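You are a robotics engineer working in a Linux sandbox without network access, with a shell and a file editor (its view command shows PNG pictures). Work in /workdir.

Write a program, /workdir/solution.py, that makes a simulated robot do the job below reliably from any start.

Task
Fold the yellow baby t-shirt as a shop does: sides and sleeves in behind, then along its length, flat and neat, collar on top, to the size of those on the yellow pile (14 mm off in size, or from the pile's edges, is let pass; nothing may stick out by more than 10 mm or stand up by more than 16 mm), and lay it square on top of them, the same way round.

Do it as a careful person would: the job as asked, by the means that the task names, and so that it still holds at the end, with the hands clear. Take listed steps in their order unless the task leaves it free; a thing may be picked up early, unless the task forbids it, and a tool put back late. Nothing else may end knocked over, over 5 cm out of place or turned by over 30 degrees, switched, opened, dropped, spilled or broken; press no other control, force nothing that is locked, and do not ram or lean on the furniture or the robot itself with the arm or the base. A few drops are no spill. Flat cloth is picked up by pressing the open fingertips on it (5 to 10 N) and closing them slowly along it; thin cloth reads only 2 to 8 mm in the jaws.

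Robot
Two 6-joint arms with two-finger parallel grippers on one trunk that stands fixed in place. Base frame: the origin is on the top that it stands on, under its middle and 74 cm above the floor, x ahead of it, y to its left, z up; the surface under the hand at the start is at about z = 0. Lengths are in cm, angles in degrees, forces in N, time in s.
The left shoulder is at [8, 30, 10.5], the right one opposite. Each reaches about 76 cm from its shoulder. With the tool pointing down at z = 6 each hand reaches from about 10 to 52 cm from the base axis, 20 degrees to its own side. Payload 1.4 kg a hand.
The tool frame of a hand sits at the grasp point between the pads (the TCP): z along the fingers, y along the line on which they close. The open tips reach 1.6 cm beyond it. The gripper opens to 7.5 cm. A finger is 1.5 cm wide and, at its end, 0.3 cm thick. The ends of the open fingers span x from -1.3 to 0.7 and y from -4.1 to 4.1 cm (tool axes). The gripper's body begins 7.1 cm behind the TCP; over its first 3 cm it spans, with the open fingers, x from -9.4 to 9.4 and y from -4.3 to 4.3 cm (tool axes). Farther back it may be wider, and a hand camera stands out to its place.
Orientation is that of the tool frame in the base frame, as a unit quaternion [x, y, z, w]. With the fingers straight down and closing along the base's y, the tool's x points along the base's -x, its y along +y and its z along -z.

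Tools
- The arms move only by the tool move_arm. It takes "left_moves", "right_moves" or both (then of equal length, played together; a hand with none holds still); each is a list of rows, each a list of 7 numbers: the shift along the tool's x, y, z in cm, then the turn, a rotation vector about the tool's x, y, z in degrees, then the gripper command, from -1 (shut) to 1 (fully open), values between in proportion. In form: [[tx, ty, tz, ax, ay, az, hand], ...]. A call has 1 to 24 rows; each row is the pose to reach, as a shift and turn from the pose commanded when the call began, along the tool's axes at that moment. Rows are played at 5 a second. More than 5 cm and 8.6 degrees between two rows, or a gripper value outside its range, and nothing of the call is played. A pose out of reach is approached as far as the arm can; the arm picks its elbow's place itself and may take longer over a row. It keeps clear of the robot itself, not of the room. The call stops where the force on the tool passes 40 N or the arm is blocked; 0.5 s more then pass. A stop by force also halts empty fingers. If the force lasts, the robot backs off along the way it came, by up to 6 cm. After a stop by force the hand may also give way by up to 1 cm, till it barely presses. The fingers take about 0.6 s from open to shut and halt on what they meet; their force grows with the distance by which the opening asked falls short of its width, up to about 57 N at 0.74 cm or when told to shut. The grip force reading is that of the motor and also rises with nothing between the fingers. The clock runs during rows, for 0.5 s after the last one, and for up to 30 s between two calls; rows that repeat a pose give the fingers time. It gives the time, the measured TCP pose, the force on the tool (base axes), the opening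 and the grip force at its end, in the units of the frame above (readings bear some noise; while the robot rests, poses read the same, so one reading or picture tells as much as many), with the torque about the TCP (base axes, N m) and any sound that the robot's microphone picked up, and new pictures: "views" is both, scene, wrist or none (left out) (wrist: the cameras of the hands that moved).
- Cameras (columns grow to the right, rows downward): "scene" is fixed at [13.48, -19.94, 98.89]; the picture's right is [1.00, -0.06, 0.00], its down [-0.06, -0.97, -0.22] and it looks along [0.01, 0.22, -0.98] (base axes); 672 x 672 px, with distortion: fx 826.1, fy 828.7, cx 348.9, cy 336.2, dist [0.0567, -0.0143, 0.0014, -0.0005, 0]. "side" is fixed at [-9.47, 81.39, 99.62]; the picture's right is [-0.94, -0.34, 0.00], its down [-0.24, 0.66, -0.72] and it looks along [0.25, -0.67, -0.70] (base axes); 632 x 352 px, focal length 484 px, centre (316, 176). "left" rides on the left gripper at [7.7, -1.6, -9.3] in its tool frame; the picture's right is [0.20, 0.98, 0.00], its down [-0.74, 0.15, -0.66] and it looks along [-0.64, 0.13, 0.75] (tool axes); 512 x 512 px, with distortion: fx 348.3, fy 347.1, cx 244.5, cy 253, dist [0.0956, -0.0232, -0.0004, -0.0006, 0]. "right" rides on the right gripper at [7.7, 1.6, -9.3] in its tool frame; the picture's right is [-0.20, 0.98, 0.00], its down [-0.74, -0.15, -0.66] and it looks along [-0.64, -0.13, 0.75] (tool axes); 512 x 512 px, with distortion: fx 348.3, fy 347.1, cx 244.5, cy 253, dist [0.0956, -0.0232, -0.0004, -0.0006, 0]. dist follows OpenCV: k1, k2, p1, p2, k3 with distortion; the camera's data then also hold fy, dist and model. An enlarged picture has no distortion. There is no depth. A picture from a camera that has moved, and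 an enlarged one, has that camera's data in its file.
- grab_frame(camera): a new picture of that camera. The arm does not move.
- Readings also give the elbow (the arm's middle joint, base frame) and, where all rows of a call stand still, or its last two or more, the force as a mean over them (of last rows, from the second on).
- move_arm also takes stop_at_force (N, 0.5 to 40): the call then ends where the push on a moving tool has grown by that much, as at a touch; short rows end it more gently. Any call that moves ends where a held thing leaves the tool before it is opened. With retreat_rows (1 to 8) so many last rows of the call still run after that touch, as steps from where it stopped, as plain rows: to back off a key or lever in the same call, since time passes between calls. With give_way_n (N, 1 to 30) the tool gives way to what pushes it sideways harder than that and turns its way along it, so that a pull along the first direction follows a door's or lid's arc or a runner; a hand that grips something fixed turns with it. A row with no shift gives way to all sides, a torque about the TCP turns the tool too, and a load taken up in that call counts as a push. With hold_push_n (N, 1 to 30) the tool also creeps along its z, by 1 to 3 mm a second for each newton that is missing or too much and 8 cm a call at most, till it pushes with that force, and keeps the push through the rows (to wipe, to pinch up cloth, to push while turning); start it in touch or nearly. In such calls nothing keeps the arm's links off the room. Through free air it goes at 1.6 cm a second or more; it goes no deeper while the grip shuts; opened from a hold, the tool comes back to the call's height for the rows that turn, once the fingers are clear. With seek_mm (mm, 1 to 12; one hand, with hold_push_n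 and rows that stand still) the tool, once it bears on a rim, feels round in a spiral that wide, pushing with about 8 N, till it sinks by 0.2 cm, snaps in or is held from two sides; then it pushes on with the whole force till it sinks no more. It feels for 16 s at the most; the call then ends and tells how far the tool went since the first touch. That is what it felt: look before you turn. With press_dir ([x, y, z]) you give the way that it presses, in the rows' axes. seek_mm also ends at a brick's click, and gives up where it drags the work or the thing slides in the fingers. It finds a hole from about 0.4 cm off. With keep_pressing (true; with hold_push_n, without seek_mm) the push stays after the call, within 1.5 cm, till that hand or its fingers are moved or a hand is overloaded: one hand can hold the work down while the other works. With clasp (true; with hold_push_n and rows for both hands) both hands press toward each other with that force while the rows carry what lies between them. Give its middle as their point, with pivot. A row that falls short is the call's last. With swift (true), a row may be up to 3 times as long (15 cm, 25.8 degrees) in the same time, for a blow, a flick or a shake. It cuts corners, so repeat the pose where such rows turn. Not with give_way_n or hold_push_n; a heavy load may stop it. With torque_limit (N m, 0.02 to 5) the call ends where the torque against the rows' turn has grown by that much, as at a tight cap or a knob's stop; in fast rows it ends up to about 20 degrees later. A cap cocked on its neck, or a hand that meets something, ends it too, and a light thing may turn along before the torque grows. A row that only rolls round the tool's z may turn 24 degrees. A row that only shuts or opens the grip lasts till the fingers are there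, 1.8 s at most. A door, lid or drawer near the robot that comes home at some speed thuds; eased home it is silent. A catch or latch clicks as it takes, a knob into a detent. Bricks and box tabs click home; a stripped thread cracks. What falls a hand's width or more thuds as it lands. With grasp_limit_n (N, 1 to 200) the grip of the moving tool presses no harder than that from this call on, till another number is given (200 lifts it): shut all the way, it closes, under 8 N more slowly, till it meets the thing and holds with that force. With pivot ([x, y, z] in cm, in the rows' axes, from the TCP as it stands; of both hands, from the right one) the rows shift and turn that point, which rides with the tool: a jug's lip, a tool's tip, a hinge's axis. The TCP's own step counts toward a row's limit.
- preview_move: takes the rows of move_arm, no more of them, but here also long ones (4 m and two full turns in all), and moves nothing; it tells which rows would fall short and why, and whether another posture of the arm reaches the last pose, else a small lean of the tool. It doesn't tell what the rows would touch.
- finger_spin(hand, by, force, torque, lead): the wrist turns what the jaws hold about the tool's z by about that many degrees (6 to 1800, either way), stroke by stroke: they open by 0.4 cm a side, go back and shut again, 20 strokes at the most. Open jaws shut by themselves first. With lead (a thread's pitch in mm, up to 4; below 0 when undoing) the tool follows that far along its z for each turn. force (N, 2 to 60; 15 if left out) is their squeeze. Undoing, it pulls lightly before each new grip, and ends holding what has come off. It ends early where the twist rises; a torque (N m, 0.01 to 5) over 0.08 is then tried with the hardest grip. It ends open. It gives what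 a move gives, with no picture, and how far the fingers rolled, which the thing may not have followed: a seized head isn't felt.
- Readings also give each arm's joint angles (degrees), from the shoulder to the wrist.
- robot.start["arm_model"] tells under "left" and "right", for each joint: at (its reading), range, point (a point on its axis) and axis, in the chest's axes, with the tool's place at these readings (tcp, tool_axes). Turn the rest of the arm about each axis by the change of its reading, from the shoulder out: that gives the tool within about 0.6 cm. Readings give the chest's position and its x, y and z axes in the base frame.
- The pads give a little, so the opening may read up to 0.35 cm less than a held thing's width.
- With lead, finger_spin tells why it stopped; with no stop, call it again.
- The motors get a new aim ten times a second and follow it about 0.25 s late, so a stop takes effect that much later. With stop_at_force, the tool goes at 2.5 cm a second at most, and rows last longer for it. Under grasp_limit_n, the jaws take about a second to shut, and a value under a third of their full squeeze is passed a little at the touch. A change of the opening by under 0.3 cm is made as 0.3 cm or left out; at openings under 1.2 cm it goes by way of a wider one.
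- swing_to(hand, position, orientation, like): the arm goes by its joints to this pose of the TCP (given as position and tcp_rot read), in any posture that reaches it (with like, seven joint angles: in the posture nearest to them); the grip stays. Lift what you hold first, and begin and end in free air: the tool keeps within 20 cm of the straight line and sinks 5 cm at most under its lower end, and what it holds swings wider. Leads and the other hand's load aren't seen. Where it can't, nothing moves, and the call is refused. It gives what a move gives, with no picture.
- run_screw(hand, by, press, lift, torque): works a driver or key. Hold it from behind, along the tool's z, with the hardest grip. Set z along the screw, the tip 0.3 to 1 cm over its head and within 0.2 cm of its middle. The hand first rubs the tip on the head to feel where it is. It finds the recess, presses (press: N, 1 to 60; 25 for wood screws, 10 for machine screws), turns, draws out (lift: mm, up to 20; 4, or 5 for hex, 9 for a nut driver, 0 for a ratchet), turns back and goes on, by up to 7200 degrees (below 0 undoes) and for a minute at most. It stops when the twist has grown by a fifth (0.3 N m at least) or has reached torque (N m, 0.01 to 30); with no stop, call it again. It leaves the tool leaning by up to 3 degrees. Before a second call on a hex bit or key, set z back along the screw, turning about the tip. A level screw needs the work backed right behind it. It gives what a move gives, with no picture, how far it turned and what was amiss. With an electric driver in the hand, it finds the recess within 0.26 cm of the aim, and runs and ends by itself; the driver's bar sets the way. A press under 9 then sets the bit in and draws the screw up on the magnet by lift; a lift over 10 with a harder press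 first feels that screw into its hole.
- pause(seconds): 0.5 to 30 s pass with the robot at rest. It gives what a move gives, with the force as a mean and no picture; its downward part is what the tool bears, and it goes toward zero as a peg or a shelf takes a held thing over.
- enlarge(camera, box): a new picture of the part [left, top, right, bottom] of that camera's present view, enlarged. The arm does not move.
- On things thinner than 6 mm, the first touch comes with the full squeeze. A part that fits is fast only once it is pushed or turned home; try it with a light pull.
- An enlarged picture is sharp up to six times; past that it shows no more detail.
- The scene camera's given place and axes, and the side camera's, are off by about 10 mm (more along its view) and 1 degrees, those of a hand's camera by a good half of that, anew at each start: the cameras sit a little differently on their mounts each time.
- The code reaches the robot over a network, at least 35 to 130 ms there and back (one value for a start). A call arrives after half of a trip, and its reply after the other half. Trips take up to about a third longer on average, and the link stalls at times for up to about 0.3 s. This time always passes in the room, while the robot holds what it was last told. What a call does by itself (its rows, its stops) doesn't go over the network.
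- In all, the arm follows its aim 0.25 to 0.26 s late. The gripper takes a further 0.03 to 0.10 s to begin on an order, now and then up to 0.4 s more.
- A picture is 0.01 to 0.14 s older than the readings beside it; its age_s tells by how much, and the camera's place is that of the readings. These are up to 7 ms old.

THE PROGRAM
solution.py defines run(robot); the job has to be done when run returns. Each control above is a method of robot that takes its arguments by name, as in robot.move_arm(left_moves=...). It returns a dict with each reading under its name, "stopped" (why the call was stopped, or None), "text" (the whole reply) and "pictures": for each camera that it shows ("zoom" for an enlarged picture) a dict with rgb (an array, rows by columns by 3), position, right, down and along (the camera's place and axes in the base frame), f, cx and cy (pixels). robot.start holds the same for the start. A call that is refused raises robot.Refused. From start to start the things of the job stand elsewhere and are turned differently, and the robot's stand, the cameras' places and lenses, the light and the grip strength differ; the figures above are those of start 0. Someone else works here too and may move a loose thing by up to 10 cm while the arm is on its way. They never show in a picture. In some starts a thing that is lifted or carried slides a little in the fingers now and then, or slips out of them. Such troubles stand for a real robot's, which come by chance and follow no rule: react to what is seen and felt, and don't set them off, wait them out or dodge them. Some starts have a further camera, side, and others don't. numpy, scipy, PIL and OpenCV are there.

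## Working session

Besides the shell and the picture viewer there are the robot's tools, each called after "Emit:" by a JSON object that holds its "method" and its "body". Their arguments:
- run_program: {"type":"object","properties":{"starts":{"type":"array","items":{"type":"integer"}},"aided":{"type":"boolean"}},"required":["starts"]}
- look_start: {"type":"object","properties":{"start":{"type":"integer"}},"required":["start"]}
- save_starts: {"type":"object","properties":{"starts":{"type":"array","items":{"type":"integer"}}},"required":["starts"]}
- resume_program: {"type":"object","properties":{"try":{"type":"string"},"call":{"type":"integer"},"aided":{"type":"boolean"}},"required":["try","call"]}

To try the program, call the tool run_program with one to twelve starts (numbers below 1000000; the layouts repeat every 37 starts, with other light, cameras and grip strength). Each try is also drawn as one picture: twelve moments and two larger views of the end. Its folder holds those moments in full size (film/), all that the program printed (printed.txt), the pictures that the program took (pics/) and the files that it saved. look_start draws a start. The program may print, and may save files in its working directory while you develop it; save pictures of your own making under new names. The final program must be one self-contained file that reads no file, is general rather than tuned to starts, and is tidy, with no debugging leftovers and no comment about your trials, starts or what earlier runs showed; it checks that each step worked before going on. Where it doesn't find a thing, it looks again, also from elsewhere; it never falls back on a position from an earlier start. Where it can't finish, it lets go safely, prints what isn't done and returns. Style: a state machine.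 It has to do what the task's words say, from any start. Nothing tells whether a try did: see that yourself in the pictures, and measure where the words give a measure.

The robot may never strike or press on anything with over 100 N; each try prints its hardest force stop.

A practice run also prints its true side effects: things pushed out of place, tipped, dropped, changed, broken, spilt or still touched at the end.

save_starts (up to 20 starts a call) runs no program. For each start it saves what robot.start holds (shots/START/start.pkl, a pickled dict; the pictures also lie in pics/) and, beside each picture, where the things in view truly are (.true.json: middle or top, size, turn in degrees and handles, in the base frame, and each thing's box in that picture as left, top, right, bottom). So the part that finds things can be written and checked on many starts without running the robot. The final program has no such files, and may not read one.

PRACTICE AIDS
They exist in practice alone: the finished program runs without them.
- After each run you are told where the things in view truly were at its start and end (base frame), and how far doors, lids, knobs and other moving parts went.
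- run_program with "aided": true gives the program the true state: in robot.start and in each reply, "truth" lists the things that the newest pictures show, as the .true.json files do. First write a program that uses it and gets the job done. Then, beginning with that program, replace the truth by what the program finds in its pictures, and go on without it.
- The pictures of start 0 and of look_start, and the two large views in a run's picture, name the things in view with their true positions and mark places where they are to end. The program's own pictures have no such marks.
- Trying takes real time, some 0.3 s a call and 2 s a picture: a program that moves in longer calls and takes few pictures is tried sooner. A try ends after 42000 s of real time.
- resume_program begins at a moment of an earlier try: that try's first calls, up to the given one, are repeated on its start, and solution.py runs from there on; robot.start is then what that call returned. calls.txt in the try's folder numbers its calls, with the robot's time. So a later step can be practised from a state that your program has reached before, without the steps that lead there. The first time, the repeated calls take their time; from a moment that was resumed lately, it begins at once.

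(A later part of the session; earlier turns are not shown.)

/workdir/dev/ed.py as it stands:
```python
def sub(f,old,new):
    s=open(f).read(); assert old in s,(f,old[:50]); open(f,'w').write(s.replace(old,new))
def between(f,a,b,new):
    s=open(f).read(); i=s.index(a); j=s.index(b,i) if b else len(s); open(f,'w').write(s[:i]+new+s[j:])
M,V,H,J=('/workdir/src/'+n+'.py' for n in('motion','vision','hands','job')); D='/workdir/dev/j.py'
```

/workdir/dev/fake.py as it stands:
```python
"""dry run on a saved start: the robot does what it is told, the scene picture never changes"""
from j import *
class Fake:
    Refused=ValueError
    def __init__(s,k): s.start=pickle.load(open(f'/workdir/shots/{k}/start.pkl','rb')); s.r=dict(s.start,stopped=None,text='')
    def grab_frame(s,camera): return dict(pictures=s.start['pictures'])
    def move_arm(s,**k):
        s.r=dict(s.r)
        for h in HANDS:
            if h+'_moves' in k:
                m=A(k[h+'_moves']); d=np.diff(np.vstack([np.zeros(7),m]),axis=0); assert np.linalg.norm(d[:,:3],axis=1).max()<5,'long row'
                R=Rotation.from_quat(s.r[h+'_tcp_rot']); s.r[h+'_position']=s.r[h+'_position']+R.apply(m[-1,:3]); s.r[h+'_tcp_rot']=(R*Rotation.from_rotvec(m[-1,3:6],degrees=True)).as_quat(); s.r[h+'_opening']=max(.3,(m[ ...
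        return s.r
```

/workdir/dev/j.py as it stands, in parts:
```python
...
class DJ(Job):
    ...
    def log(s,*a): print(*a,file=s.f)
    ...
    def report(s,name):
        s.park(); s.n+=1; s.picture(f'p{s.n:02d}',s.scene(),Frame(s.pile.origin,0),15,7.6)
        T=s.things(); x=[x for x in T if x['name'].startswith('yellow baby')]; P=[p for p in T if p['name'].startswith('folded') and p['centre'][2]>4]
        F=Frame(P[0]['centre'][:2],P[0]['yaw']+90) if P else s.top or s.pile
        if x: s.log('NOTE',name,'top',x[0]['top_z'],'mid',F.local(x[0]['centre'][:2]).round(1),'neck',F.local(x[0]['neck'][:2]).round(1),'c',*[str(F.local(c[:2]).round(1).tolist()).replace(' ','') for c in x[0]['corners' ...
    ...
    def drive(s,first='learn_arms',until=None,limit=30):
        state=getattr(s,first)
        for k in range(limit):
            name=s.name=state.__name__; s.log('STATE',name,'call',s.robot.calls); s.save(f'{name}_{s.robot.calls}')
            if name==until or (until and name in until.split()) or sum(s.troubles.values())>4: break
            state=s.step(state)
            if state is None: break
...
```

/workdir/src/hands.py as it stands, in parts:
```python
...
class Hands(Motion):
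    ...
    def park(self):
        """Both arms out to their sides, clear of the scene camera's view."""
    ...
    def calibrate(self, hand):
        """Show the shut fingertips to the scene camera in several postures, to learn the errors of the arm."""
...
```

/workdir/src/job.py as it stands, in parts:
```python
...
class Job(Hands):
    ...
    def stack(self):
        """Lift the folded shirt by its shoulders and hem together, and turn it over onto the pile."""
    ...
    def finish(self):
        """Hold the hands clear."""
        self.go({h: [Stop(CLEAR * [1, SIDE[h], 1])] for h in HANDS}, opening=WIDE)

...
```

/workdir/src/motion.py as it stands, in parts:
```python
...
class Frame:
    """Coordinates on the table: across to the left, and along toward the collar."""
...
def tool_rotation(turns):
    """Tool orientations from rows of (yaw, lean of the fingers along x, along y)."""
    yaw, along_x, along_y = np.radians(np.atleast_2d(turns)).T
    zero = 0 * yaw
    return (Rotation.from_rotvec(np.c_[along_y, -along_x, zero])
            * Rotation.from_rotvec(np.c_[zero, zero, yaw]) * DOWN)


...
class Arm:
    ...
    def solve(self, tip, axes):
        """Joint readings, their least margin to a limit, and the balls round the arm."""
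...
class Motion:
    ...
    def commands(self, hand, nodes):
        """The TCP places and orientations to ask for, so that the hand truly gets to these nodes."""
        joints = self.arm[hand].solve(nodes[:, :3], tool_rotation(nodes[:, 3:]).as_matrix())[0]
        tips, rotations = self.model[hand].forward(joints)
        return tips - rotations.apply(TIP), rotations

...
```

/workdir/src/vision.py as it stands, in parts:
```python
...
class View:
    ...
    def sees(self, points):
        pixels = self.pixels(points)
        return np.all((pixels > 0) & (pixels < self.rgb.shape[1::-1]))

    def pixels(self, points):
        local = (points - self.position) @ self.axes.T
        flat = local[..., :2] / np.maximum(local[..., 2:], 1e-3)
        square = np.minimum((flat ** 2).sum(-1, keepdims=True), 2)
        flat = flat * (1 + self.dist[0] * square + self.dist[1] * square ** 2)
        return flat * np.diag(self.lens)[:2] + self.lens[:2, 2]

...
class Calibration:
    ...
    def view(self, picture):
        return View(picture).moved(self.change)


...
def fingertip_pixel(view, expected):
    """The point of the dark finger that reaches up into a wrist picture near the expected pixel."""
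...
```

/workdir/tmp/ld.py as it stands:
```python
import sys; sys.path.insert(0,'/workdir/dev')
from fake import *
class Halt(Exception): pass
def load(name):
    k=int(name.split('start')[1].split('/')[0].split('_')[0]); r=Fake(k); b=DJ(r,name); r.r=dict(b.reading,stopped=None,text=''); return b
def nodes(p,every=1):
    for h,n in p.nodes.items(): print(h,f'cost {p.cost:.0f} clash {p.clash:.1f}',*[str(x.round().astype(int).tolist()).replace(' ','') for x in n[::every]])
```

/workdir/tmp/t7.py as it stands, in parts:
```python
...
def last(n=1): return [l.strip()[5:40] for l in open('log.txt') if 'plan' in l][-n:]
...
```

Emit:
{"method": "run_program", "body": {"starts": [17,20,23,26,27,28,33,36], "aided": true}}

```text
start 17: the program ran to its end; ended at 117 s after 71 calls; force stops 0; side effects: none; picture: runs/114_start17/film.png
truly, at the start (base frame, cm): yellow baby t-shirt middle [17.0, -0.8, 1.7], its own corners (two of the hem, then the upper outer ends) [[19.2, 3.0, 0.2], [15.5, 1.0, 0.2], [22.5, -9.3, 0.2], [9.5, -0.3, 1.2]], the middle of its top edge [16.7, 8.0, 0.3], 35% lying open; folded baby t-shirt middle [31.4, -22.9, 5.0], turned -54.0 degrees; folded baby t-shirt middle [31.8, -23.6, 3.0], turned -53.0 degrees; folded baby t-shirt middle [31.9, -22.8, 1.0], turned -56.0 degrees; camomile sample pack middle [24.5, 54.5, 1.2], turned -88.0 degrees
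truly, at the end (base frame, cm): yellow baby t-shirt middle [17.0, -0.8, 1.7], its own corners (two of the hem, then the upper outer ends) [[19.2, 3.0, 0.2], [15.5, 1.0, 0.2], [22.5, -9.3, 0.2], [9.5, -0.3, 1.2]], the middle of its top edge [16.7, 8.0, 0.3], 35% lying open; folded baby t-shirt middle [31.4, -22.9, 5.0], turned -54.0 degrees; folded baby t-shirt middle [31.8, -23.6, 3.0], turned -53.0 degrees; folded baby t-shirt middle [31.9, -22.8, 1.0], turned -56.0 degrees; camomile sample pack middle [24.5, 54.5, 1.2], turned -88.0 degrees
learn_arms: no clear path for the arms
learn_arms: no clear path for the arms
learn_arms: no clear path for the arms
learn_arms: no clear path for the arms
CRASH

start 20: the program ran to its end; ended at 120 s after 71 calls; force stops 0; side effects: none; picture: runs/114_start20/film.png
truly, at the start (base frame, cm): yellow baby t-shirt middle [20.2, 13.7, 1.7], its own corners (two of the hem, then the upper outer ends) [[20.9, 18.0, 0.2], [18.2, 14.9, 0.2], [28.3, 7.6, 0.2], [13.0, 11.5, 1.2]], the middle of its top edge [16.8, 21.8, 0.3], 35% lying open; folded baby t-shirt middle [23.5, -17.6, 5.0], turned -109.0 degrees; folded baby t-shirt middle [23.4, -19.2, 3.0], turned -108.0 degrees; folded baby t-shirt middle [24.1, -18.7, 1.0], turned -111.0 degrees
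truly, at the end (base frame, cm): yellow baby t-shirt middle [20.2, 13.7, 1.7], its own corners (two of the hem, then the upper outer ends) [[20.9, 18.0, 0.2], [18.2, 14.9, 0.2], [28.3, 7.6, 0.2], [13.0, 11.5, 1.2]], the middle of its top edge [16.8, 21.8, 0.3], 35% lying open; folded baby t-shirt middle [23.5, -17.6, 5.0], turned -109.0 degrees; folded baby t-shirt middle [23.4, -19.2, 3.0], turned -108.0 degrees; folded baby t-shirt middle [24.1, -18.7, 1.0], turned -111.0 degrees
learn_arms: no clear path for the arms
learn_arms: no clear path for the arms
learn_arms: no clear path for the arms
learn_arms: no clear path for the arms
CRASH

start 23: the program ran to its end; ended at 118 s after 71 calls; force stops 0; side effects: none; picture: runs/114_start23/film.png
truly, at the start (base frame, cm): yellow baby t-shirt middle [20.3, 1.3, 1.7], its own corners (two of the hem, then the upper outer ends) [[18.5, -2.6, 0.2], [22.0, -0.4, 0.2], [14.2, 9.4, 0.2], [27.9, 1.4, 1.2]], the middle of its top edge [21.4, -7.4, 0.3], 34% lying open; folded baby t-shirt middle [24.9, 32.3, 5.0], turned 100.0 degrees; folded baby t-shirt middle [24.5, 32.4, 3.0], turned 101.0 degrees; folded baby t-shirt middle [24.1, 31.7, 1.0], turned 99.0 degrees
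truly, at the end (base frame, cm): yellow baby t-shirt middle [20.3, 1.3, 1.7], its own corners (two of the hem, then the upper outer ends) [[18.5, -2.6, 0.2], [22.0, -0.4, 0.2], [14.2, 9.4, 0.2], [27.9, 1.4, 1.2]], the middle of its top edge [21.4, -7.4, 0.3], 34% lying open; folded baby t-shirt middle [24.9, 32.3, 5.0], turned 100.0 degrees; folded baby t-shirt middle [24.5, 32.4, 3.0], turned 101.0 degrees; folded baby t-shirt middle [24.1, 31.7, 1.0], turned 99.0 degrees
learn_arms: no clear path for the arms
learn_arms: no clear path for the arms
learn_arms: no clear path for the arms
learn_arms: no clear path for the arms
CRASH

start 26: the program ran to its end; ended at 112 s after 55 calls; force stops 0; side effects: none; picture: runs/114_start26/film.png
truly, at the start (base frame, cm): yellow baby t-shirt middle [17.4, -3.2, 1.7], its own corners (two of the hem, then the upper outer ends) [[19.2, 0.7, 0.2], [15.7, -1.6, 0.2], [23.7, -11.2, 0.2], [9.8, -3.4, 1.2]], the middle of its top edge [16.2, 5.4, 0.3], 34% lying open; folded baby t-shirt middle [27.4, -26.9, 5.0], turned -111.0 degrees; folded baby t-shirt middle [27.3, -28.5, 3.0], turned -110.0 degrees; folded baby t-shirt middle [28.0, -28.0, 1.0], turned -112.0 degrees
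truly, at the end (base frame, cm): yellow baby t-shirt middle [17.4, -3.2, 1.7], its own corners (two of the hem, then the upper outer ends) [[19.2, 0.7, 0.2], [15.7, -1.6, 0.2], [23.7, -11.2, 0.2], [9.8, -3.4, 1.2]], the middle of its top edge [16.2, 5.4, 0.3], 34% lying open; folded baby t-shirt middle [27.4, -26.9, 5.0], turned -111.0 degrees; folded baby t-shirt middle [27.3, -28.5, 3.0], turned -110.0 degrees; folded baby t-shirt middle [28.0, -28.0, 1.0], turned -112.0 degrees
learn_arms: no clear path for the arms
learn_arms: no clear path for the arms
learn_arms: no clear path for the arms
learn_arms: no clear path for the arms
CRASH

start 27: the program ran to its end; ended at 118 s after 71 calls; force stops 0; side effects: none; picture: runs/114_start27/film.png
truly, at the start (base frame, cm): yellow baby t-shirt middle [17.8, 2.9, 1.7], its own corners (two of the hem, then the upper outer ends) [[21.2, 5.6, 0.2], [17.1, 5.1, 0.2], [19.8, -7.1, 0.2], [11.0, 6.1, 1.2]], the middle of its top edge [20.7, 11.2, 0.3], 35% lying open; folded baby t-shirt middle [31.0, -23.9, 5.0], turned -124.0 degrees; folded baby t-shirt middle [30.6, -24.7, 3.0], turned -123.0 degrees; folded baby t-shirt middle [31.4, -24.3, 1.0], turned -125.0 degrees
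truly, at the end (base frame, cm): yellow baby t-shirt middle [17.8, 2.9, 1.7], its own corners (two of the hem, then the upper outer ends) [[21.2, 5.6, 0.2], [17.1, 5.1, 0.2], [19.8, -7.1, 0.2], [11.0, 6.1, 1.2]], the middle of its top edge [20.7, 11.2, 0.3], 35% lying open; folded baby t-shirt middle [31.0, -23.9, 5.0], turned -124.0 degrees; folded baby t-shirt middle [30.6, -24.7, 3.0], turned -123.0 degrees; folded baby t-shirt middle [31.4, -24.3, 1.0], turned -125.0 degrees; camomile sample pack middle [24.5, 54.5, 1.2], turned -88.0 degrees
learn_arms: no clear path for the arms
learn_arms: no clear path for the arms
learn_arms: no clear path for the arms
learn_arms: no clear path for the arms
CRASH

start 28: the program ran to its end; ended at 119 s after 71 calls; force stops 0; side effects: none; picture: runs/114_start28/film.png
truly, at the start (base frame, cm): yellow baby t-shirt middle [16.7, 2.3, 1.7], its own corners (two of the hem, then the upper outer ends) [[14.9, -1.6, 0.2], [18.4, 0.6, 0.2], [10.6, 10.4, 0.2], [24.3, 2.4, 1.2]], the middle of its top edge [17.8, -6.4, 0.3], 34% lying open; folded baby t-shirt middle [25.1, 26.4, 5.0], turned 75.0 degrees; folded baby t-shirt middle [25.2, 28.0, 3.0], turned 76.0 degrees; folded baby t-shirt middle [24.5, 27.5, 1.0], turned 74.0 degrees
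truly, at the end (base frame, cm): yellow baby t-shirt middle [16.7, 2.3, 1.7], its own corners (two of the hem, then the upper outer ends) [[14.9, -1.6, 0.2], [18.4, 0.6, 0.2], [10.6, 10.4, 0.2], [24.3, 2.4, 1.2]], the middle of its top edge [17.8, -6.4, 0.3], 34% lying open; folded baby t-shirt middle [25.1, 26.4, 5.0], turned 75.0 degrees; folded baby t-shirt middle [25.2, 28.0, 3.0], turned 76.0 degrees; folded baby t-shirt middle [24.5, 27.5, 1.0], turned 74.0 degrees
learn_arms: no clear path for the arms
learn_arms: no clear path for the arms
learn_arms: no clear path for the arms
learn_arms: no clear path for the arms
CRASH

start 33: the program ran to its end; ended at 116 s after 71 calls; force stops 0; side effects: none; picture: runs/114_start33/film.png
truly, at the start (base frame, cm): yellow baby t-shirt middle [19.8, -1.3, 1.7], its own corners (two of the hem, then the upper outer ends) [[22.7, 1.9, 0.2], [18.7, 0.8, 0.2], [23.5, -10.8, 0.2], [12.5, 0.7, 1.2]], the middle of its top edge [21.2, 7.3, 0.3], 34% lying open; folded baby t-shirt middle [30.9, -31.1, 5.0], turned -118.0 degrees; folded baby t-shirt middle [30.6, -32.2, 3.0], turned -117.0 degrees; folded baby t-shirt middle [31.4, -31.8, 1.0], turned -120.0 degrees
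truly, at the end (base frame, cm): yellow baby t-shirt middle [19.8, -1.3, 1.7], its own corners (two of the hem, then the upper outer ends) [[22.7, 1.9, 0.2], [18.7, 0.8, 0.2], [23.5, -10.8, 0.2], [12.5, 0.7, 1.2]], the middle of its top edge [21.2, 7.3, 0.3], 34% lying open; folded baby t-shirt middle [30.9, -31.1, 5.0], turned -118.0 degrees; folded baby t-shirt middle [30.6, -32.2, 3.0], turned -117.0 degrees; folded baby t-shirt middle [31.4, -31.8, 1.0], turned -120.0 degrees
learn_arms: no clear path for the arms
learn_arms: no clear path for the arms
learn_arms: no clear path for the arms
learn_arms: no clear path for the arms
CRASH

start 36: the program ran to its end; ended at 114 s after 71 calls; force stops 0; side effects: none; picture: runs/114_start36/film.png
truly, at the start (base frame, cm): yellow baby t-shirt middle [17.8, -1.2, 1.7], its own corners (two of the hem, then the upper outer ends) [[14.4, -3.8, 0.2], [18.5, -3.5, 0.2], [16.1, 8.8, 0.2], [24.6, -4.6, 1.2]], the middle of its top edge [14.7, -9.4, 0.3], 35% lying open; folded baby t-shirt middle [25.9, 29.5, 5.0], turned 98.0 degrees; folded baby t-shirt middle [25.5, 29.7, 3.0], turned 100.0 degrees; folded baby t-shirt middle [25.0, 29.0, 1.0], turned 97.0 degrees; aloe sample pack middle [29.5, -49.5, 1.2], turned 94.0 degrees; rose sample pack middle [20.0, -49.5, 1.2], turned 85.0 degrees; camomile sample pack middle [10.5, -49.5, 1.2], turned 92.0 degrees; teal sample box inner wall middle [20.0, -63.2, 0.2], turned to -0.0 degrees (shut 90.0, open 0.0); teal sample box left front ear middle [32.6, -68.6, 0.2], turned to -0.0 degrees (shut 90.0, open 0.0); teal sample box wall top middle [20.0, -65.9, 0.2], turned to -0.0 degrees (shut 90.0, open 0.0)
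truly, at the end (base frame, cm): yellow baby t-shirt middle [17.8, -1.2, 1.7], its own corners (two of the hem, then the upper outer ends) [[14.4, -3.8, 0.2], [18.5, -3.5, 0.2], [16.1, 8.8, 0.2], [24.6, -4.6, 1.2]], the middle of its top edge [14.7, -9.4, 0.3], 35% lying open; folded baby t-shirt middle [25.9, 29.5, 5.0], turned 98.0 degrees; folded baby t-shirt middle [25.5, 29.7, 3.0], turned 100.0 degrees; folded baby t-shirt middle [25.0, 29.0, 1.0], turned 97.0 degrees; aloe sample pack middle [29.5, -49.5, 1.2], turned 94.0 degrees; rose sample pack middle [20.0, -49.5, 1.2], turned 85.0 degrees; camomile sample pack middle [10.5, -49.5, 1.2], turned 92.0 degrees; teal sample box left front ear middle [32.6, -68.6, 0.2], turned to -0.0 degrees (shut 90.0, open 0.0)
truly, parts that move: teal sample box inner wall turns from 90 (shut) to 0 (open) degrees: -0 at the start, -0 to -0 on the way, -0 at the end; teal sample box left front ear turns from 90 (shut) to 0 (open) degrees: -0 at the start, -0 to -0 on the way, -0 at the end; teal sample box wall top turns from 90 (shut) to 0 (open) degrees: -0 at the start, -0 to -0 on the way, -0 at the end; teal sample box front wall turns from 90 (shut) to 0 (open) degrees: -0 at the start, -0 to -0 on the way, -0 at the end; teal sample box right front ear turns from 90 (shut) to 0 (open) degrees: -0 at the start, -0 to -0 on the way, -0 at the end; teal sample box right side turns from 90 (shut) to 0 (open) degrees: 0 at the start, 0 to 0 on the way, 0 at the end; teal sample box left side turns from 90 (shut) to 0 (open) degrees: 0 at the start, 0 to 0 on the way, 0 at the end
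learn_arms: no clear path for the arms
learn_arms: no clear path for the arms
learn_arms: no clear path for the arms
learn_arms: no clear path for the arms
CRASH
```

```bash
cd /workdir && grep -v '^  #' runs/114_start23/log.txt | tail -22 | cut -c1-150; cat > tmp/d6.py <<'E'
from ld import *
b=DJ(Fake(23))
for h in HANDS:
    try: b.calibrate(h)
    except Trouble as e:
        print(h,e)
        if 'clear' in str(e):
            N=b.last.nodes[h]; J=b.arm[h].solve(N[:,:3],tool_rotation(N[:,3:]).as_matrix())[0]
            for n,j in zip(N,J): print(n.round().astype(int).tolist(),j.round().astype(int).tolist())
print([l.strip()[10:] for l in open('log.txt') if 'plan' in l])
E
cd tmp/dry && PYTHONPATH=$PYTHONPATH:/workdir/tmp python3 ../d6.py | sed 's/clash=//g'
```

```text
STATE give_up call 68
  plan cost=2 clash=-2.2
Traceback (most recent call last):
  File "solution.py", line 5, in run
    try: b.drive(limit=46); b.save(f'end_{b.robot.calls}')
         ~~~~~~~^^^^^^^^^^
  File "/workdir/dev/j.py", line 68, in drive
    state=s.step(state)
  File "/workdir/src/job.py", line 82, in step
    return state()
  File "/workdir/src/job.py", line 506, in give_up
    self.finish()
    ~~~~~~~~~~~^^
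  File "/workdir/dev/j.py", line 52, in finish
    def finish(s): s.report('end'); return super().finish()
                   ~~~~~~~~^^^^^^^
  File "/workdir/dev/j.py", line 48, in report
    s.park(); s.n+=1; s.picture(f'p{s.n:02d}',s.scene(),Frame(s.pile.origin,0),15,7.6)
                                                              ^^^^^^^^^^^^^
AttributeError: 'NoneType' object has no attribute 'origin'

  plan cost=1 clash=-1.7
left no clear path for the arms
[34, -3, 11, -125, 45, -31] [65, 1, 128, 0, 114, -72]
[34, -3, 11, 25, 24, -50] [35, 1, 128, 0, 66, 72]
right no clear path for the arms
[34, 3, 11, -25, 24, 50] [35, 1, 128, 0, 66, 72]
[34, 3, 11, 125, 45, 31] [65, 1, 128, 0, 114, -72]
['1 -2.2', '1 -2.1', '0 -11.3', '0 -11.3', '0 -6.3', '0 -4.5', '0 -11.3', '1000 99.0', '2 -1.4', '0 -5.6', '0 -11.3', '0 -11.3', '0 -2.6', '0 -1.4', '0 -11.3', '1000 99.0']
```

```bash
cd /workdir && cat > tmp/e7.py <<'E'
import sys; sys.path.insert(0,'/workdir/dev')
from ed import *
sub(M,"""        joints = self.arm[hand].solve(nodes[:, :3], tool_rotation(nodes[:, 3:]).as_matrix())[0]
        unwinds = np.abs(np.diff(joints, axis=0)).max() > 140
""","""        between = np.linspace(nodes[:-1], nodes[1:], 5, axis=1).reshape(-1, 6)
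        joints = self.arm[hand].solve(between[:, :3], tool_rotation(between[:, 3:]).as_matrix())[0]
        unwinds = np.abs(np.diff(joints, axis=0)).max() > 140
""")
sub(D,"def finish(s): s.report('end');","def finish(s): s.loaded and s.report('end');")
E
python3 tmp/e7.py; cd tmp/dry && export PYTHONPATH=$PYTHONPATH:/workdir/tmp; python3 ../d6.py | sed 's/clash=//g' | cut -c1-300; cat > ../d7.py <<'E'
from ld import *
for n in('113_start23/stack_133','113_start33/stack_166','113_start20/stack_211'):
    b=load(n); sh=b.shape; b.find_shirt=lambda *a:sh; b.confirm=lambda s:0; b.park(); b.from_above=lambda *a:sh; F=b.pile
    job.FOLDED.fit=lambda *a:F
    try: b.stack()
    except Trouble as e: print(e)
    print(n,[l.strip()[5:] for l in open('log.txt') if 'plan' in l or 'NOTE' in l])
for k in(17,23,36):
    b=DJ(Fake(k)); b.calibrate=lambda h:0; b.drag_pile=lambda t,turn=0:(setattr(b,'find_pile',lambda:0),setattr(b,'pile',Frame(t,b.pile.angle)))
    b.drive(limit=6); print(k,[l.strip()[5:] for l in open('log.txt') if 'STATE' in l or 'TROU' in l])
E
python3 ../d7.py
```

```text
113_start23/stack_133 ['K [16.8 17.7] -1', 'V [0. 0.] 0.0', 'cost=35 clash=-1.1', 'cost=32 clash=-1.1']
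113_start33/stack_166 ['K [18.1 18.3] -186', 'V [0. 0.] 0.0', 'cost=45 clash=-1.0', 'cost=35 clash=-1.0']
113_start20/stack_211 ['K [18.2 18. ] 176', 'V [0. 0.] 0.0', 'cost=51 clash=-0.8', 'cost=41 clash=-0.8']Traceback (most recent call last):
  File "/workdir/tmp/dry/../d6.py", line 4, in <module>
    try: b.calibrate(h)
         ~~~~~~~~~~~^^^
  File "/workdir/src/hands.py", line 157, in calibrate
    self.log("NOTE cal", hand[0], np.round(errors, 1), agreeing, len(pixels)); self.sightings = {**getattr(self, "sightings", {}), hand: (joints, pixels)}
                                  ~~~~~~~~^^^^^^^^^^^
    return _wrapfunc(a, 'round', decimals=decimals, out=out)
    return _wrapit(obj, method, *args, **kwds)
    result = getattr(arr, method)(*args, **kwds)
TypeError: unsupported operand type(s) for *: 'NoneType' and 'float'
Traceback (most recent call last):
  File "/workdir/tmp/dry/../d7.py", line 10, in <module>
    b.drive(limit=6); print(k,[l.strip()[5:] for l in open('log.txt') if 'STATE' in l or 'TROU' in l])
    ~~~~~~~^^^^^^^^^
  File "/workdir/dev/j.py", line 66, in drive
    name=s.name=state.__name__; s.log('STATE',name,'call',s.robot.calls); s.save(f'{name}_{s.robot.calls}')
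                                                                          ~~~~~~^^^^^^^^^^^^^^^^^^^^^^^^^^^
  File "/workdir/dev/j.py", line 18, in save
    pickle.dump(dict(d,calls=s.robot.calls,truth=s.robot.truth),open(name+'.pkl','wb'))
    ~~~~~~~~~~~^^^^^^^^^^^^^^^^^^^^^^^^^^^^^^^^^^^^^^^^^^^^^^^^^^^^^^^^^^^^^^^^^^^^^^^^
_pickle.PicklingError: Can't pickle <function <lambda> at 0x7f22832b8360>: attribute lookup <lambda> on __main__ failed
```

```bash
cd /workdir && python3 - <<'E'
import sys; sys.path.insert(0,'/workdir/dev')
from ed import *
between(H,'        self.log("NOTE cal"','        if agreeing < 5','        if agreeing < 10: self.log("NOTE cal", hand[0], agreeing, len(pixels))\n')
E
cd tmp/dry && export PYTHONPATH=$PYTHONPATH:/workdir/tmp; python3 ../d6.py | sed 's/clash=//g' | cut -c1-400; sed -i 's/b=DJ(Fake(k)); /b=DJ(Fake(k)); b.save=lambda n:0; /' ../d7.py; python3 ../d7.py | tail -3; cd /workdir
```

```text
left the left fingertips are not seen
right the right fingertips are not seen
['1 -2.2', '1 -2.1', '0 -11.3', '0 -11.3', '0 -6.3', '0 -4.5', '0 -11.3', '0 -11.3', '0 -2.6', '0 -4.7', '0 -6.8', '0 -5.6', '0 -2.4', '1 -1.7', '0 -5.6', '0 -11.3', '0 -11.3', '0 -2.6', '0 -1.4', '0 -11.3', '0 -11.3', '0 -4.5', '0 -2.4', '0 -5.6', '0 -6.8', '0 -4.7']
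113_start23/stack_133 ['K [16.8 17.7] -1', 'V [0. 0.] 0.0', 'cost=35 clash=-1.1', 'cost=32 clash=-1.1']
113_start33/stack_166 ['K [18.1 18.3] -186', 'V [0. 0.] 0.0', 'cost=45 clash=-1.0', 'cost=35 clash=-1.0']
113_start20/stack_211 ['K [18.2 18. ] 176', 'V [0. 0.] 0.0', 'cost=51 clash=-0.8', 'cost=41 clash=-0.8']Traceback (most recent call last):
  File "/workdir/tmp/dry/../d7.py", line 10, in <module>
    b.drive(limit=6); print(k,[l.strip()[5:] for l in open('log.txt') if 'STATE' in l or 'TROU' in l])
    ~~~~~~~^^^^^^^^^
  File "/workdir/dev/j.py", line 68, in drive
    state=s.step(state)
  File "/workdir/src/job.py", line 82, in step
    return state()
  File "/workdir/src/job.py", line 200, in survey
    self.find_pile()
    ~~~~~~~~~~~~~~^^
  File "/workdir/dev/j.py", line 38, in find_pile
    super().find_pile(); P=[x for x in s.things() if x['name'].startswith('folded')]; s.top=next((Frame(x['centre'][:2],x['yaw']+90) for x in P if x['centre'][2]>4),None); s.log('PILE',s.pile.origin.round(1),round(s.pile.angle%360),*[(x['centre'],x['yaw']+90) for x in P if x['centre'][2]>4])
    ~~~~~~~~~~~~~~~~~^^
  File "/workdir/src/job.py", line 113, in find_pile
    frame = self.search_pile(guesses + [np.array([25, y]) for y in (48, -48, 32, -32)])
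  File "/workdir/src/job.py", line 124, in search_pile
    shapes = Map([self.overlook(point)], self.pile_top - .4).shapes()
                  ~~~~~~~~~~~~~^^^^^^^
  File "/workdir/dev/j.py", line 56, in overlook
    v=super().overlook(p); s.n+=1; cv2.imwrite(f'p{s.n:02d}.jpg',v.rgb[...,::-1]); s.log('OVER',np.round(p),v.position.round(1)); return v
  File "/workdir/src/hands.py", line 188, in overlook
    return self.wrist(hand)
           ~~~~~~~~~~^^^^^^
  File "/workdir/src/hands.py", line 166, in wrist
    error = mount_error(view, tip[0] - rotation[0].apply(TIP), rotation[0], self.opening(hand))
  File "/workdir/src/vision.py", line 168, in mount_error
    seen = [fingertip_pixel(view, pixel) for pixel in view.pixels(tips)]
            ~~~~~~~~~~~~~~~^^^^^^^^^^^^^
  File "/workdir/src/vision.py", line 156, in fingertip_pixel
    patch = cv2.GaussianBlur(view.rgb[top:top + 130, left:left + 90].max(2), (0, 0), 1)
cv2.error: OpenCV(4.12.0) /io/opencv/modules/imgproc/src/smooth.dispatch.cpp:618: error: (-215:Assertion failed) !_src.empty() in function 'GaussianBlur'
```

```bash
cd /workdir && python3 - <<'E'
import sys; sys.path.insert(0,'/workdir/dev')
from ed import *
sub(V,"    seen = [fingertip_pixel(view, pixel) for pixel in view.pixels(tips)]\n","    seen = [fingertip_pixel(view, pixel) for pixel in view.pixels(tips)] if view.sees(tips) else [None]\n")
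E
python3 -c "
import sys; sys.path.insert(0,'dev')
import j; print('ok')"
```

```text
ok
```

Emit:
{"method": "run_program", "body": {"starts": [17,20,23,26,27,28,33,36], "aided": true}}

```text
start 17: the program ran to its end; ended at 710 s after 242 calls; force stops 0; side effects: none; picture: runs/115_start17/film.png
truly, at the start (base frame, cm): yellow baby t-shirt middle [17.0, -0.8, 1.7], its own corners (two of the hem, then the upper outer ends) [[19.2, 3.0, 0.2], [15.5, 1.0, 0.2], [22.5, -9.3, 0.2], [9.5, -0.3, 1.2]], the middle of its top edge [16.7, 8.0, 0.3], 35% lying open; folded baby t-shirt middle [31.4, -22.9, 5.0], turned -54.0 degrees; folded baby t-shirt middle [31.8, -23.6, 3.0], turned -53.0 degrees; folded baby t-shirt middle [31.9, -22.8, 1.0], turned -56.0 degrees; camomile sample pack middle [24.5, 54.5, 1.2], turned -88.0 degrees
truly, at the end (base frame, cm): yellow baby t-shirt middle [34.4, -21.7, 7.1], its own corners (two of the hem, then the upper outer ends) [[39.1, -13.5, 6.5], [43.3, -20.9, 6.6], [35.8, -15.8, 7.1], [39.1, -24.4, 7.5]], the middle of its top edge [41.5, -17.0, 6.5], 27% lying open; folded baby t-shirt middle [34.6, -22.1, 5.0], turned -58.0 degrees; folded baby t-shirt middle [34.3, -21.0, 3.0], turned -61.0 degrees; folded baby t-shirt middle [34.7, -19.2, 1.0], turned -64.0 degrees; camomile sample pack middle [24.5, 54.5, 1.2], turned -88.0 degrees
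truly, parts that move: teal sample box inner wall turns from 90 (shut) to 0 (open) degrees: -0 at the start, -0 to -0 on the way, -0 at the end; teal sample box front wall turns from 90 (shut) to 0 (open) degrees: -0 at the start, -0 to -0 on the way, -0 at the end; teal sample box right front ear turns from 90 (shut) to 0 (open) degrees: -0 at the start, -0 to -0 on the way, -0 at the end; teal sample box right side turns from 90 (shut) to 0 (open) degrees: 0 at the start, 0 to 0 on the way, 0 at the end; teal sample box left front ear turns from 90 (shut) to 0 (open) degrees: -0 at the start, -0 to -0 on the way, -0 at the end; teal sample box left side turns from 90 (shut) to 0 (open) degrees: 0 at the start, 0 to 0 on the way, 0 at the end

start 20: the program ran to its end; ended at 903 s after 273 calls; force stops 0; side effects: tee pile was pushed out of place; picture: runs/115_start20/film.png
truly, at the start (base frame, cm): yellow baby t-shirt middle [20.2, 13.7, 1.7], its own corners (two of the hem, then the upper outer ends) [[20.9, 18.0, 0.2], [18.2, 14.9, 0.2], [28.3, 7.6, 0.2], [13.0, 11.5, 1.2]], the middle of its top edge [16.8, 21.8, 0.3], 35% lying open; folded baby t-shirt middle [23.5, -17.6, 5.0], turned -109.0 degrees; folded baby t-shirt middle [23.4, -19.2, 3.0], turned -108.0 degrees; folded baby t-shirt middle [24.1, -18.7, 1.0], turned -111.0 degrees
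truly, at the end (base frame, cm): yellow baby t-shirt middle [25.8, -0.7, 1.1], its own corners (two of the hem, then the upper outer ends) [[21.5, -15.2, 0.3], [33.6, -6.7, 0.5], [16.8, 16.5, 0.6], [28.2, -0.6, 3.5]], the middle of its top edge [28.4, 11.2, 0.2], 45% lying open; folded baby t-shirt middle [23.4, -33.8, 5.0], turned -110.0 degrees; folded baby t-shirt middle [23.2, -35.4, 3.0], turned -109.0 degrees; folded baby t-shirt middle [23.9, -34.8, 1.0], turned -111.0 degrees
truly, parts that move: teal sample box inner wall turns from 90 (shut) to 0 (open) degrees: -0 at the start, -0 to -0 on the way, -0 at the end; teal sample box front wall turns from 90 (shut) to 0 (open) degrees: -0 at the start, -0 to -0 on the way, -0 at the end; teal sample box left front ear turns from 90 (shut) to 0 (open) degrees: -0 at the start, -0 to -0 on the way, -0 at the end; teal sample box wall top turns from 90 (shut) to 0 (open) degrees: -0 at the start, -0 to -0 on the way, -0 at the end

start 23: the program ran to its end; ended at 717 s after 287 calls; force stops 0; side effects: none; picture: runs/115_start23/film.png
truly, at the start (base frame, cm): yellow baby t-shirt middle [20.3, 1.3, 1.7], its own corners (two of the hem, then the upper outer ends) [[18.5, -2.6, 0.2], [22.0, -0.4, 0.2], [14.2, 9.4, 0.2], [27.9, 1.4, 1.2]], the middle of its top edge [21.4, -7.4, 0.3], 34% lying open; folded baby t-shirt middle [24.9, 32.3, 5.0], turned 100.0 degrees; folded baby t-shirt middle [24.5, 32.4, 3.0], turned 101.0 degrees; folded baby t-shirt middle [24.1, 31.7, 1.0], turned 99.0 degrees
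truly, at the end (base frame, cm): yellow baby t-shirt middle [33.7, 29.5, 3.5], its own corners (two of the hem, then the upper outer ends) [[18.7, 30.5, 7.5], [19.3, 36.8, 7.2], [39.0, 24.0, 1.3], [42.3, 32.6, 0.6]], the middle of its top edge [46.7, 24.5, -0.2], 47% lying open; folded baby t-shirt middle [25.3, 30.8, 5.0], turned 88.0 degrees; folded baby t-shirt middle [24.4, 30.3, 3.0], turned 93.0 degrees; folded baby t-shirt middle [24.0, 29.9, 1.0], turned 90.0 degrees; aloe sample pack middle [34.5, -54.5, 1.2], turned 94.0 degrees; teal sample box inner wall middle [25.0, -68.2, 0.2], turned to -0.0 degrees (shut 90.0, open 0.0)
truly, parts that move: teal sample box inner wall turns from 90 (shut) to 0 (open) degrees: -0 at the start, -0 to -0 on the way, -0 at the end; teal sample box wall top turns from 90 (shut) to 0 (open) degrees: -0 at the start, -0 to -0 on the way, -0 at the end; teal sample box front wall turns from 90 (shut) to 0 (open) degrees: -0 at the start, -0 to -0 on the way, -0 at the end; teal sample box right front ear turns from 90 (shut) to 0 (open) degrees: -0 at the start, -0 to -0 on the way, -0 at the end
turn_packet: the folded shirt measures 15.4 by 13.1 cm
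put_back: the pile is not found
put_back: the pile is not found
put_back: the pile is not found
put_back: the pile is not found
Not done: the pile may be out of its place (the pile is not found).
Not done: the shirt does not lie folded and square on the pile.

start 26: the program ran to its end; ended at 752 s after 265 calls; force stops 0; side effects: none; picture: runs/115_start26/film.png
truly, at the start (base frame, cm): yellow baby t-shirt middle [17.4, -3.2, 1.7], its own corners (two of the hem, then the upper outer ends) [[19.2, 0.7, 0.2], [15.7, -1.6, 0.2], [23.7, -11.2, 0.2], [9.8, -3.4, 1.2]], the middle of its top edge [16.2, 5.4, 0.3], 34% lying open; folded baby t-shirt middle [27.4, -26.9, 5.0], turned -111.0 degrees; folded baby t-shirt middle [27.3, -28.5, 3.0], turned -110.0 degrees; folded baby t-shirt middle [28.0, -28.0, 1.0], turned -112.0 degrees
truly, at the end (base frame, cm): yellow baby t-shirt middle [27.3, -25.8, 7.2], its own corners (two of the hem, then the upper outer ends) [[31.5, -27.1, 6.2], [27.5, -30.7, 6.7], [35.1, -22.9, 6.7], [29.8, -28.9, 7.1]], the middle of its top edge [36.8, -30.9, 6.2], 30% lying open; folded baby t-shirt middle [30.2, -26.9, 5.0], turned -110.0 degrees; folded baby t-shirt middle [30.5, -27.7, 3.0], turned -107.0 degrees; folded baby t-shirt middle [31.4, -26.6, 1.0], turned -108.0 degrees
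truly, parts that move: teal sample box right front ear turns from 90 (shut) to 0 (open) degrees: -0 at the start, -0 to -0 on the way, -0 at the end; teal sample box right side turns from 90 (shut) to 0 (open) degrees: 0 at the start, 0 to 0 on the way, 0 at the end; teal sample box inner wall turns from 90 (shut) to 0 (open) degrees: -0 at the start, -0 to -0 on the way, -0 at the end; teal sample box front wall turns from 90 (shut) to 0 (open) degrees: -0 at the start, -0 to -0 on the way, -0 at the end
fold_length: the fingers do not get hold of the cloth

start 27: the program ran to its end; ended at 633 s after 228 calls; force stops 0; side effects: none; picture: runs/115_start27/film.png
truly, at the start (base frame, cm): yellow baby t-shirt middle [17.8, 2.9, 1.7], its own corners (two of the hem, then the upper outer ends) [[21.2, 5.6, 0.2], [17.1, 5.1, 0.2], [19.8, -7.1, 0.2], [11.0, 6.1, 1.2]], the middle of its top edge [20.7, 11.2, 0.3], 35% lying open; folded baby t-shirt middle [31.0, -23.9, 5.0], turned -124.0 degrees; folded baby t-shirt middle [30.6, -24.7, 3.0], turned -123.0 degrees; folded baby t-shirt middle [31.4, -24.3, 1.0], turned -125.0 degrees
truly, at the end (base frame, cm): yellow baby t-shirt middle [30.0, -24.1, 7.1], its own corners (two of the hem, then the upper outer ends) [[37.8, -26.8, 6.6], [31.5, -33.7, 8.0], [34.3, -23.7, 6.6], [29.5, -29.2, 7.5]], the middle of its top edge [36.1, -29.9, 6.7], 29% lying open; folded baby t-shirt middle [30.7, -23.1, 5.0], turned -134.0 degrees; folded baby t-shirt middle [30.4, -23.1, 3.0], turned -133.0 degrees; folded baby t-shirt middle [31.3, -22.4, 1.0], turned -131.0 degrees; camomile sample pack middle [24.5, 54.5, 1.2], turned -88.0 degrees
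truly, parts that move: teal sample box inner wall turns from 90 (shut) to 0 (open) degrees: -0 at the start, -0 to -0 on the way, -0 at the end; teal sample box front wall turns from 90 (shut) to 0 (open) degrees: -0 at the start, -0 to -0 on the way, -0 at the end; teal sample box left front ear turns from 90 (shut) to 0 (open) degrees: -0 at the start, -0 to -0 on the way, -0 at the end; teal sample box left side turns from 90 (shut) to 0 (open) degrees: 0 at the start, 0 to 0 on the way, 0 at the end
put_back: a pose is out of reach

start 28: the program ran to its end; ended at 647 s after 243 calls; force stops 0; side effects: tee pile was pushed out of place; picture: runs/115_start28/film.png
truly, at the start (base frame, cm): yellow baby t-shirt middle [16.7, 2.3, 1.7], its own corners (two of the hem, then the upper outer ends) [[14.9, -1.6, 0.2], [18.4, 0.6, 0.2], [10.6, 10.4, 0.2], [24.3, 2.4, 1.2]], the middle of its top edge [17.8, -6.4, 0.3], 34% lying open; folded baby t-shirt middle [25.1, 26.4, 5.0], turned 75.0 degrees; folded baby t-shirt middle [25.2, 28.0, 3.0], turned 76.0 degrees; folded baby t-shirt middle [24.5, 27.5, 1.0], turned 74.0 degrees
truly, at the end (base frame, cm): yellow baby t-shirt middle [33.7, 0.0, 0.8], its own corners (two of the hem, then the upper outer ends) [[16.9, -5.0, 0.4], [17.8, 5.6, 0.9], [42.9, -4.5, 2.0], [43.9, 2.0, 1.2]], the middle of its top edge [47.7, 2.1, -1.9], 48% lying open; folded baby t-shirt middle [24.8, 33.5, 5.0], turned 75.0 degrees; folded baby t-shirt middle [24.9, 35.0, 3.0], turned 76.0 degrees; folded baby t-shirt middle [24.2, 34.5, 1.0], turned 73.0 degrees
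press: the folded shirt measures 19.1 by 17.3 cm

start 33: the program ran to its end; ended at 673 s after 245 calls; force stops 0; side effects: none; picture: runs/115_start33/film.png
truly, at the start (base frame, cm): yellow baby t-shirt middle [19.8, -1.3, 1.7], its own corners (two of the hem, then the upper outer ends) [[22.7, 1.9, 0.2], [18.7, 0.8, 0.2], [23.5, -10.8, 0.2], [12.5, 0.7, 1.2]], the middle of its top edge [21.2, 7.3, 0.3], 34% lying open; folded baby t-shirt middle [30.9, -31.1, 5.0], turned -118.0 degrees; folded baby t-shirt middle [30.6, -32.2, 3.0], turned -117.0 degrees; folded baby t-shirt middle [31.4, -31.8, 1.0], turned -120.0 degrees
truly, at the end (base frame, cm): yellow baby t-shirt middle [30.5, 1.1, 0.8], its own corners (two of the hem, then the upper outer ends) [[13.6, -4.9, 0.8], [14.7, 4.5, 0.6], [39.7, -3.7, 0.8], [38.6, 5.4, 2.0]], the middle of its top edge [46.1, 3.4, 0.2], 51% lying open; folded baby t-shirt middle [30.6, -34.8, 5.0], turned -117.0 degrees; folded baby t-shirt middle [30.4, -36.0, 3.0], turned -116.0 degrees; folded baby t-shirt middle [31.1, -35.5, 1.0], turned -118.0 degrees
truly, parts that move: teal sample box inner wall turns from 90 (shut) to 0 (open) degrees: -0 at the start, -0 to -0 on the way, -0 at the end; teal sample box left front ear turns from 90 (shut) to 0 (open) degrees: -0 at the start, -0 to -0 on the way, -0 at the end; teal sample box left side turns from 90 (shut) to 0 (open) degrees: 0 at the start, 0 to 0 on the way, 0 at the end; teal sample box front wall turns from 90 (shut) to 0 (open) degrees: -0 at the start, -0 to -0 on the way, -0 at the end
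press: the folded shirt measures 18.9 by 18.4 cm

start 36: the program ran to its end; ended at 691 s after 255 calls; force stops 0; side effects: tee pile was pushed out of place; picture: runs/115_start36/film.png
truly, at the start (base frame, cm): yellow baby t-shirt middle [17.8, -1.2, 1.7], its own corners (two of the hem, then the upper outer ends) [[14.4, -3.8, 0.2], [18.5, -3.5, 0.2], [16.1, 8.8, 0.2], [24.6, -4.6, 1.2]], the middle of its top edge [14.7, -9.4, 0.3], 35% lying open; folded baby t-shirt middle [25.9, 29.5, 5.0], turned 98.0 degrees; folded baby t-shirt middle [25.5, 29.7, 3.0], turned 100.0 degrees; folded baby t-shirt middle [25.0, 29.0, 1.0], turned 97.0 degrees; aloe sample pack middle [29.5, -49.5, 1.2], turned 94.0 degrees; rose sample pack middle [20.0, -49.5, 1.2], turned 85.0 degrees; camomile sample pack middle [10.5, -49.5, 1.2], turned 92.0 degrees; teal sample box inner wall middle [20.0, -63.2, 0.2], turned to -0.0 degrees (shut 90.0, open 0.0); teal sample box left front ear middle [32.6, -68.6, 0.2], turned to -0.0 degrees (shut 90.0, open 0.0); teal sample box wall top middle [20.0, -65.9, 0.2], turned to -0.0 degrees (shut 90.0, open 0.0)
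truly, at the end (base frame, cm): yellow baby t-shirt middle [36.2, -5.3, 0.9], its own corners (two of the hem, then the upper outer ends) [[42.6, -7.5, 0.4], [43.1, -1.5, -0.2], [39.3, -10.4, 1.1], [40.1, -1.8, 0.8]], the middle of its top edge [43.2, -4.3, -3.6], 25% lying open; aloe sample pack middle [29.5, -49.5, 1.2], turned 94.0 degrees; rose sample pack middle [20.0, -49.5, 1.2], turned 85.0 degrees; camomile sample pack middle [10.5, -49.5, 1.2], turned 92.0 degrees; folded baby t-shirt middle [17.0, 0.2, 5.0], turned 84.0 degrees; folded baby t-shirt middle [17.0, 1.3, 3.0], turned 85.0 degrees; folded baby t-shirt middle [16.4, 1.0, 1.0], turned 83.0 degrees; teal sample box left front ear middle [32.6, -68.6, 0.2], turned to -0.0 degrees (shut 90.0, open 0.0)
truly, parts that move: teal sample box inner wall turns from 90 (shut) to 0 (open) degrees: -0 at the start, -0 to -0 on the way, -0 at the end; teal sample box left front ear turns from 90 (shut) to 0 (open) degrees: -0 at the start, -0 to -0 on the way, -0 at the end; teal sample box wall top turns from 90 (shut) to 0 (open) degrees: -0 at the start, -0 to -0 on the way, -0 at the end; teal sample box front wall turns from 90 (shut) to 0 (open) degrees: -0 at the start, -0 to -0 on the way, -0 at the end; teal sample box right front ear turns from 90 (shut) to 0 (open) degrees: -0 at the start, -0 to -0 on the way, -0 at the end; teal sample box right side turns from 90 (shut) to 0 (open) degrees: 0 at the start, 0 to 0 on the way, 0 at the end; teal sample box left side turns from 90 (shut) to 0 (open) degrees: 0 at the start, 0 to 0 on the way, 0 at the end
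```

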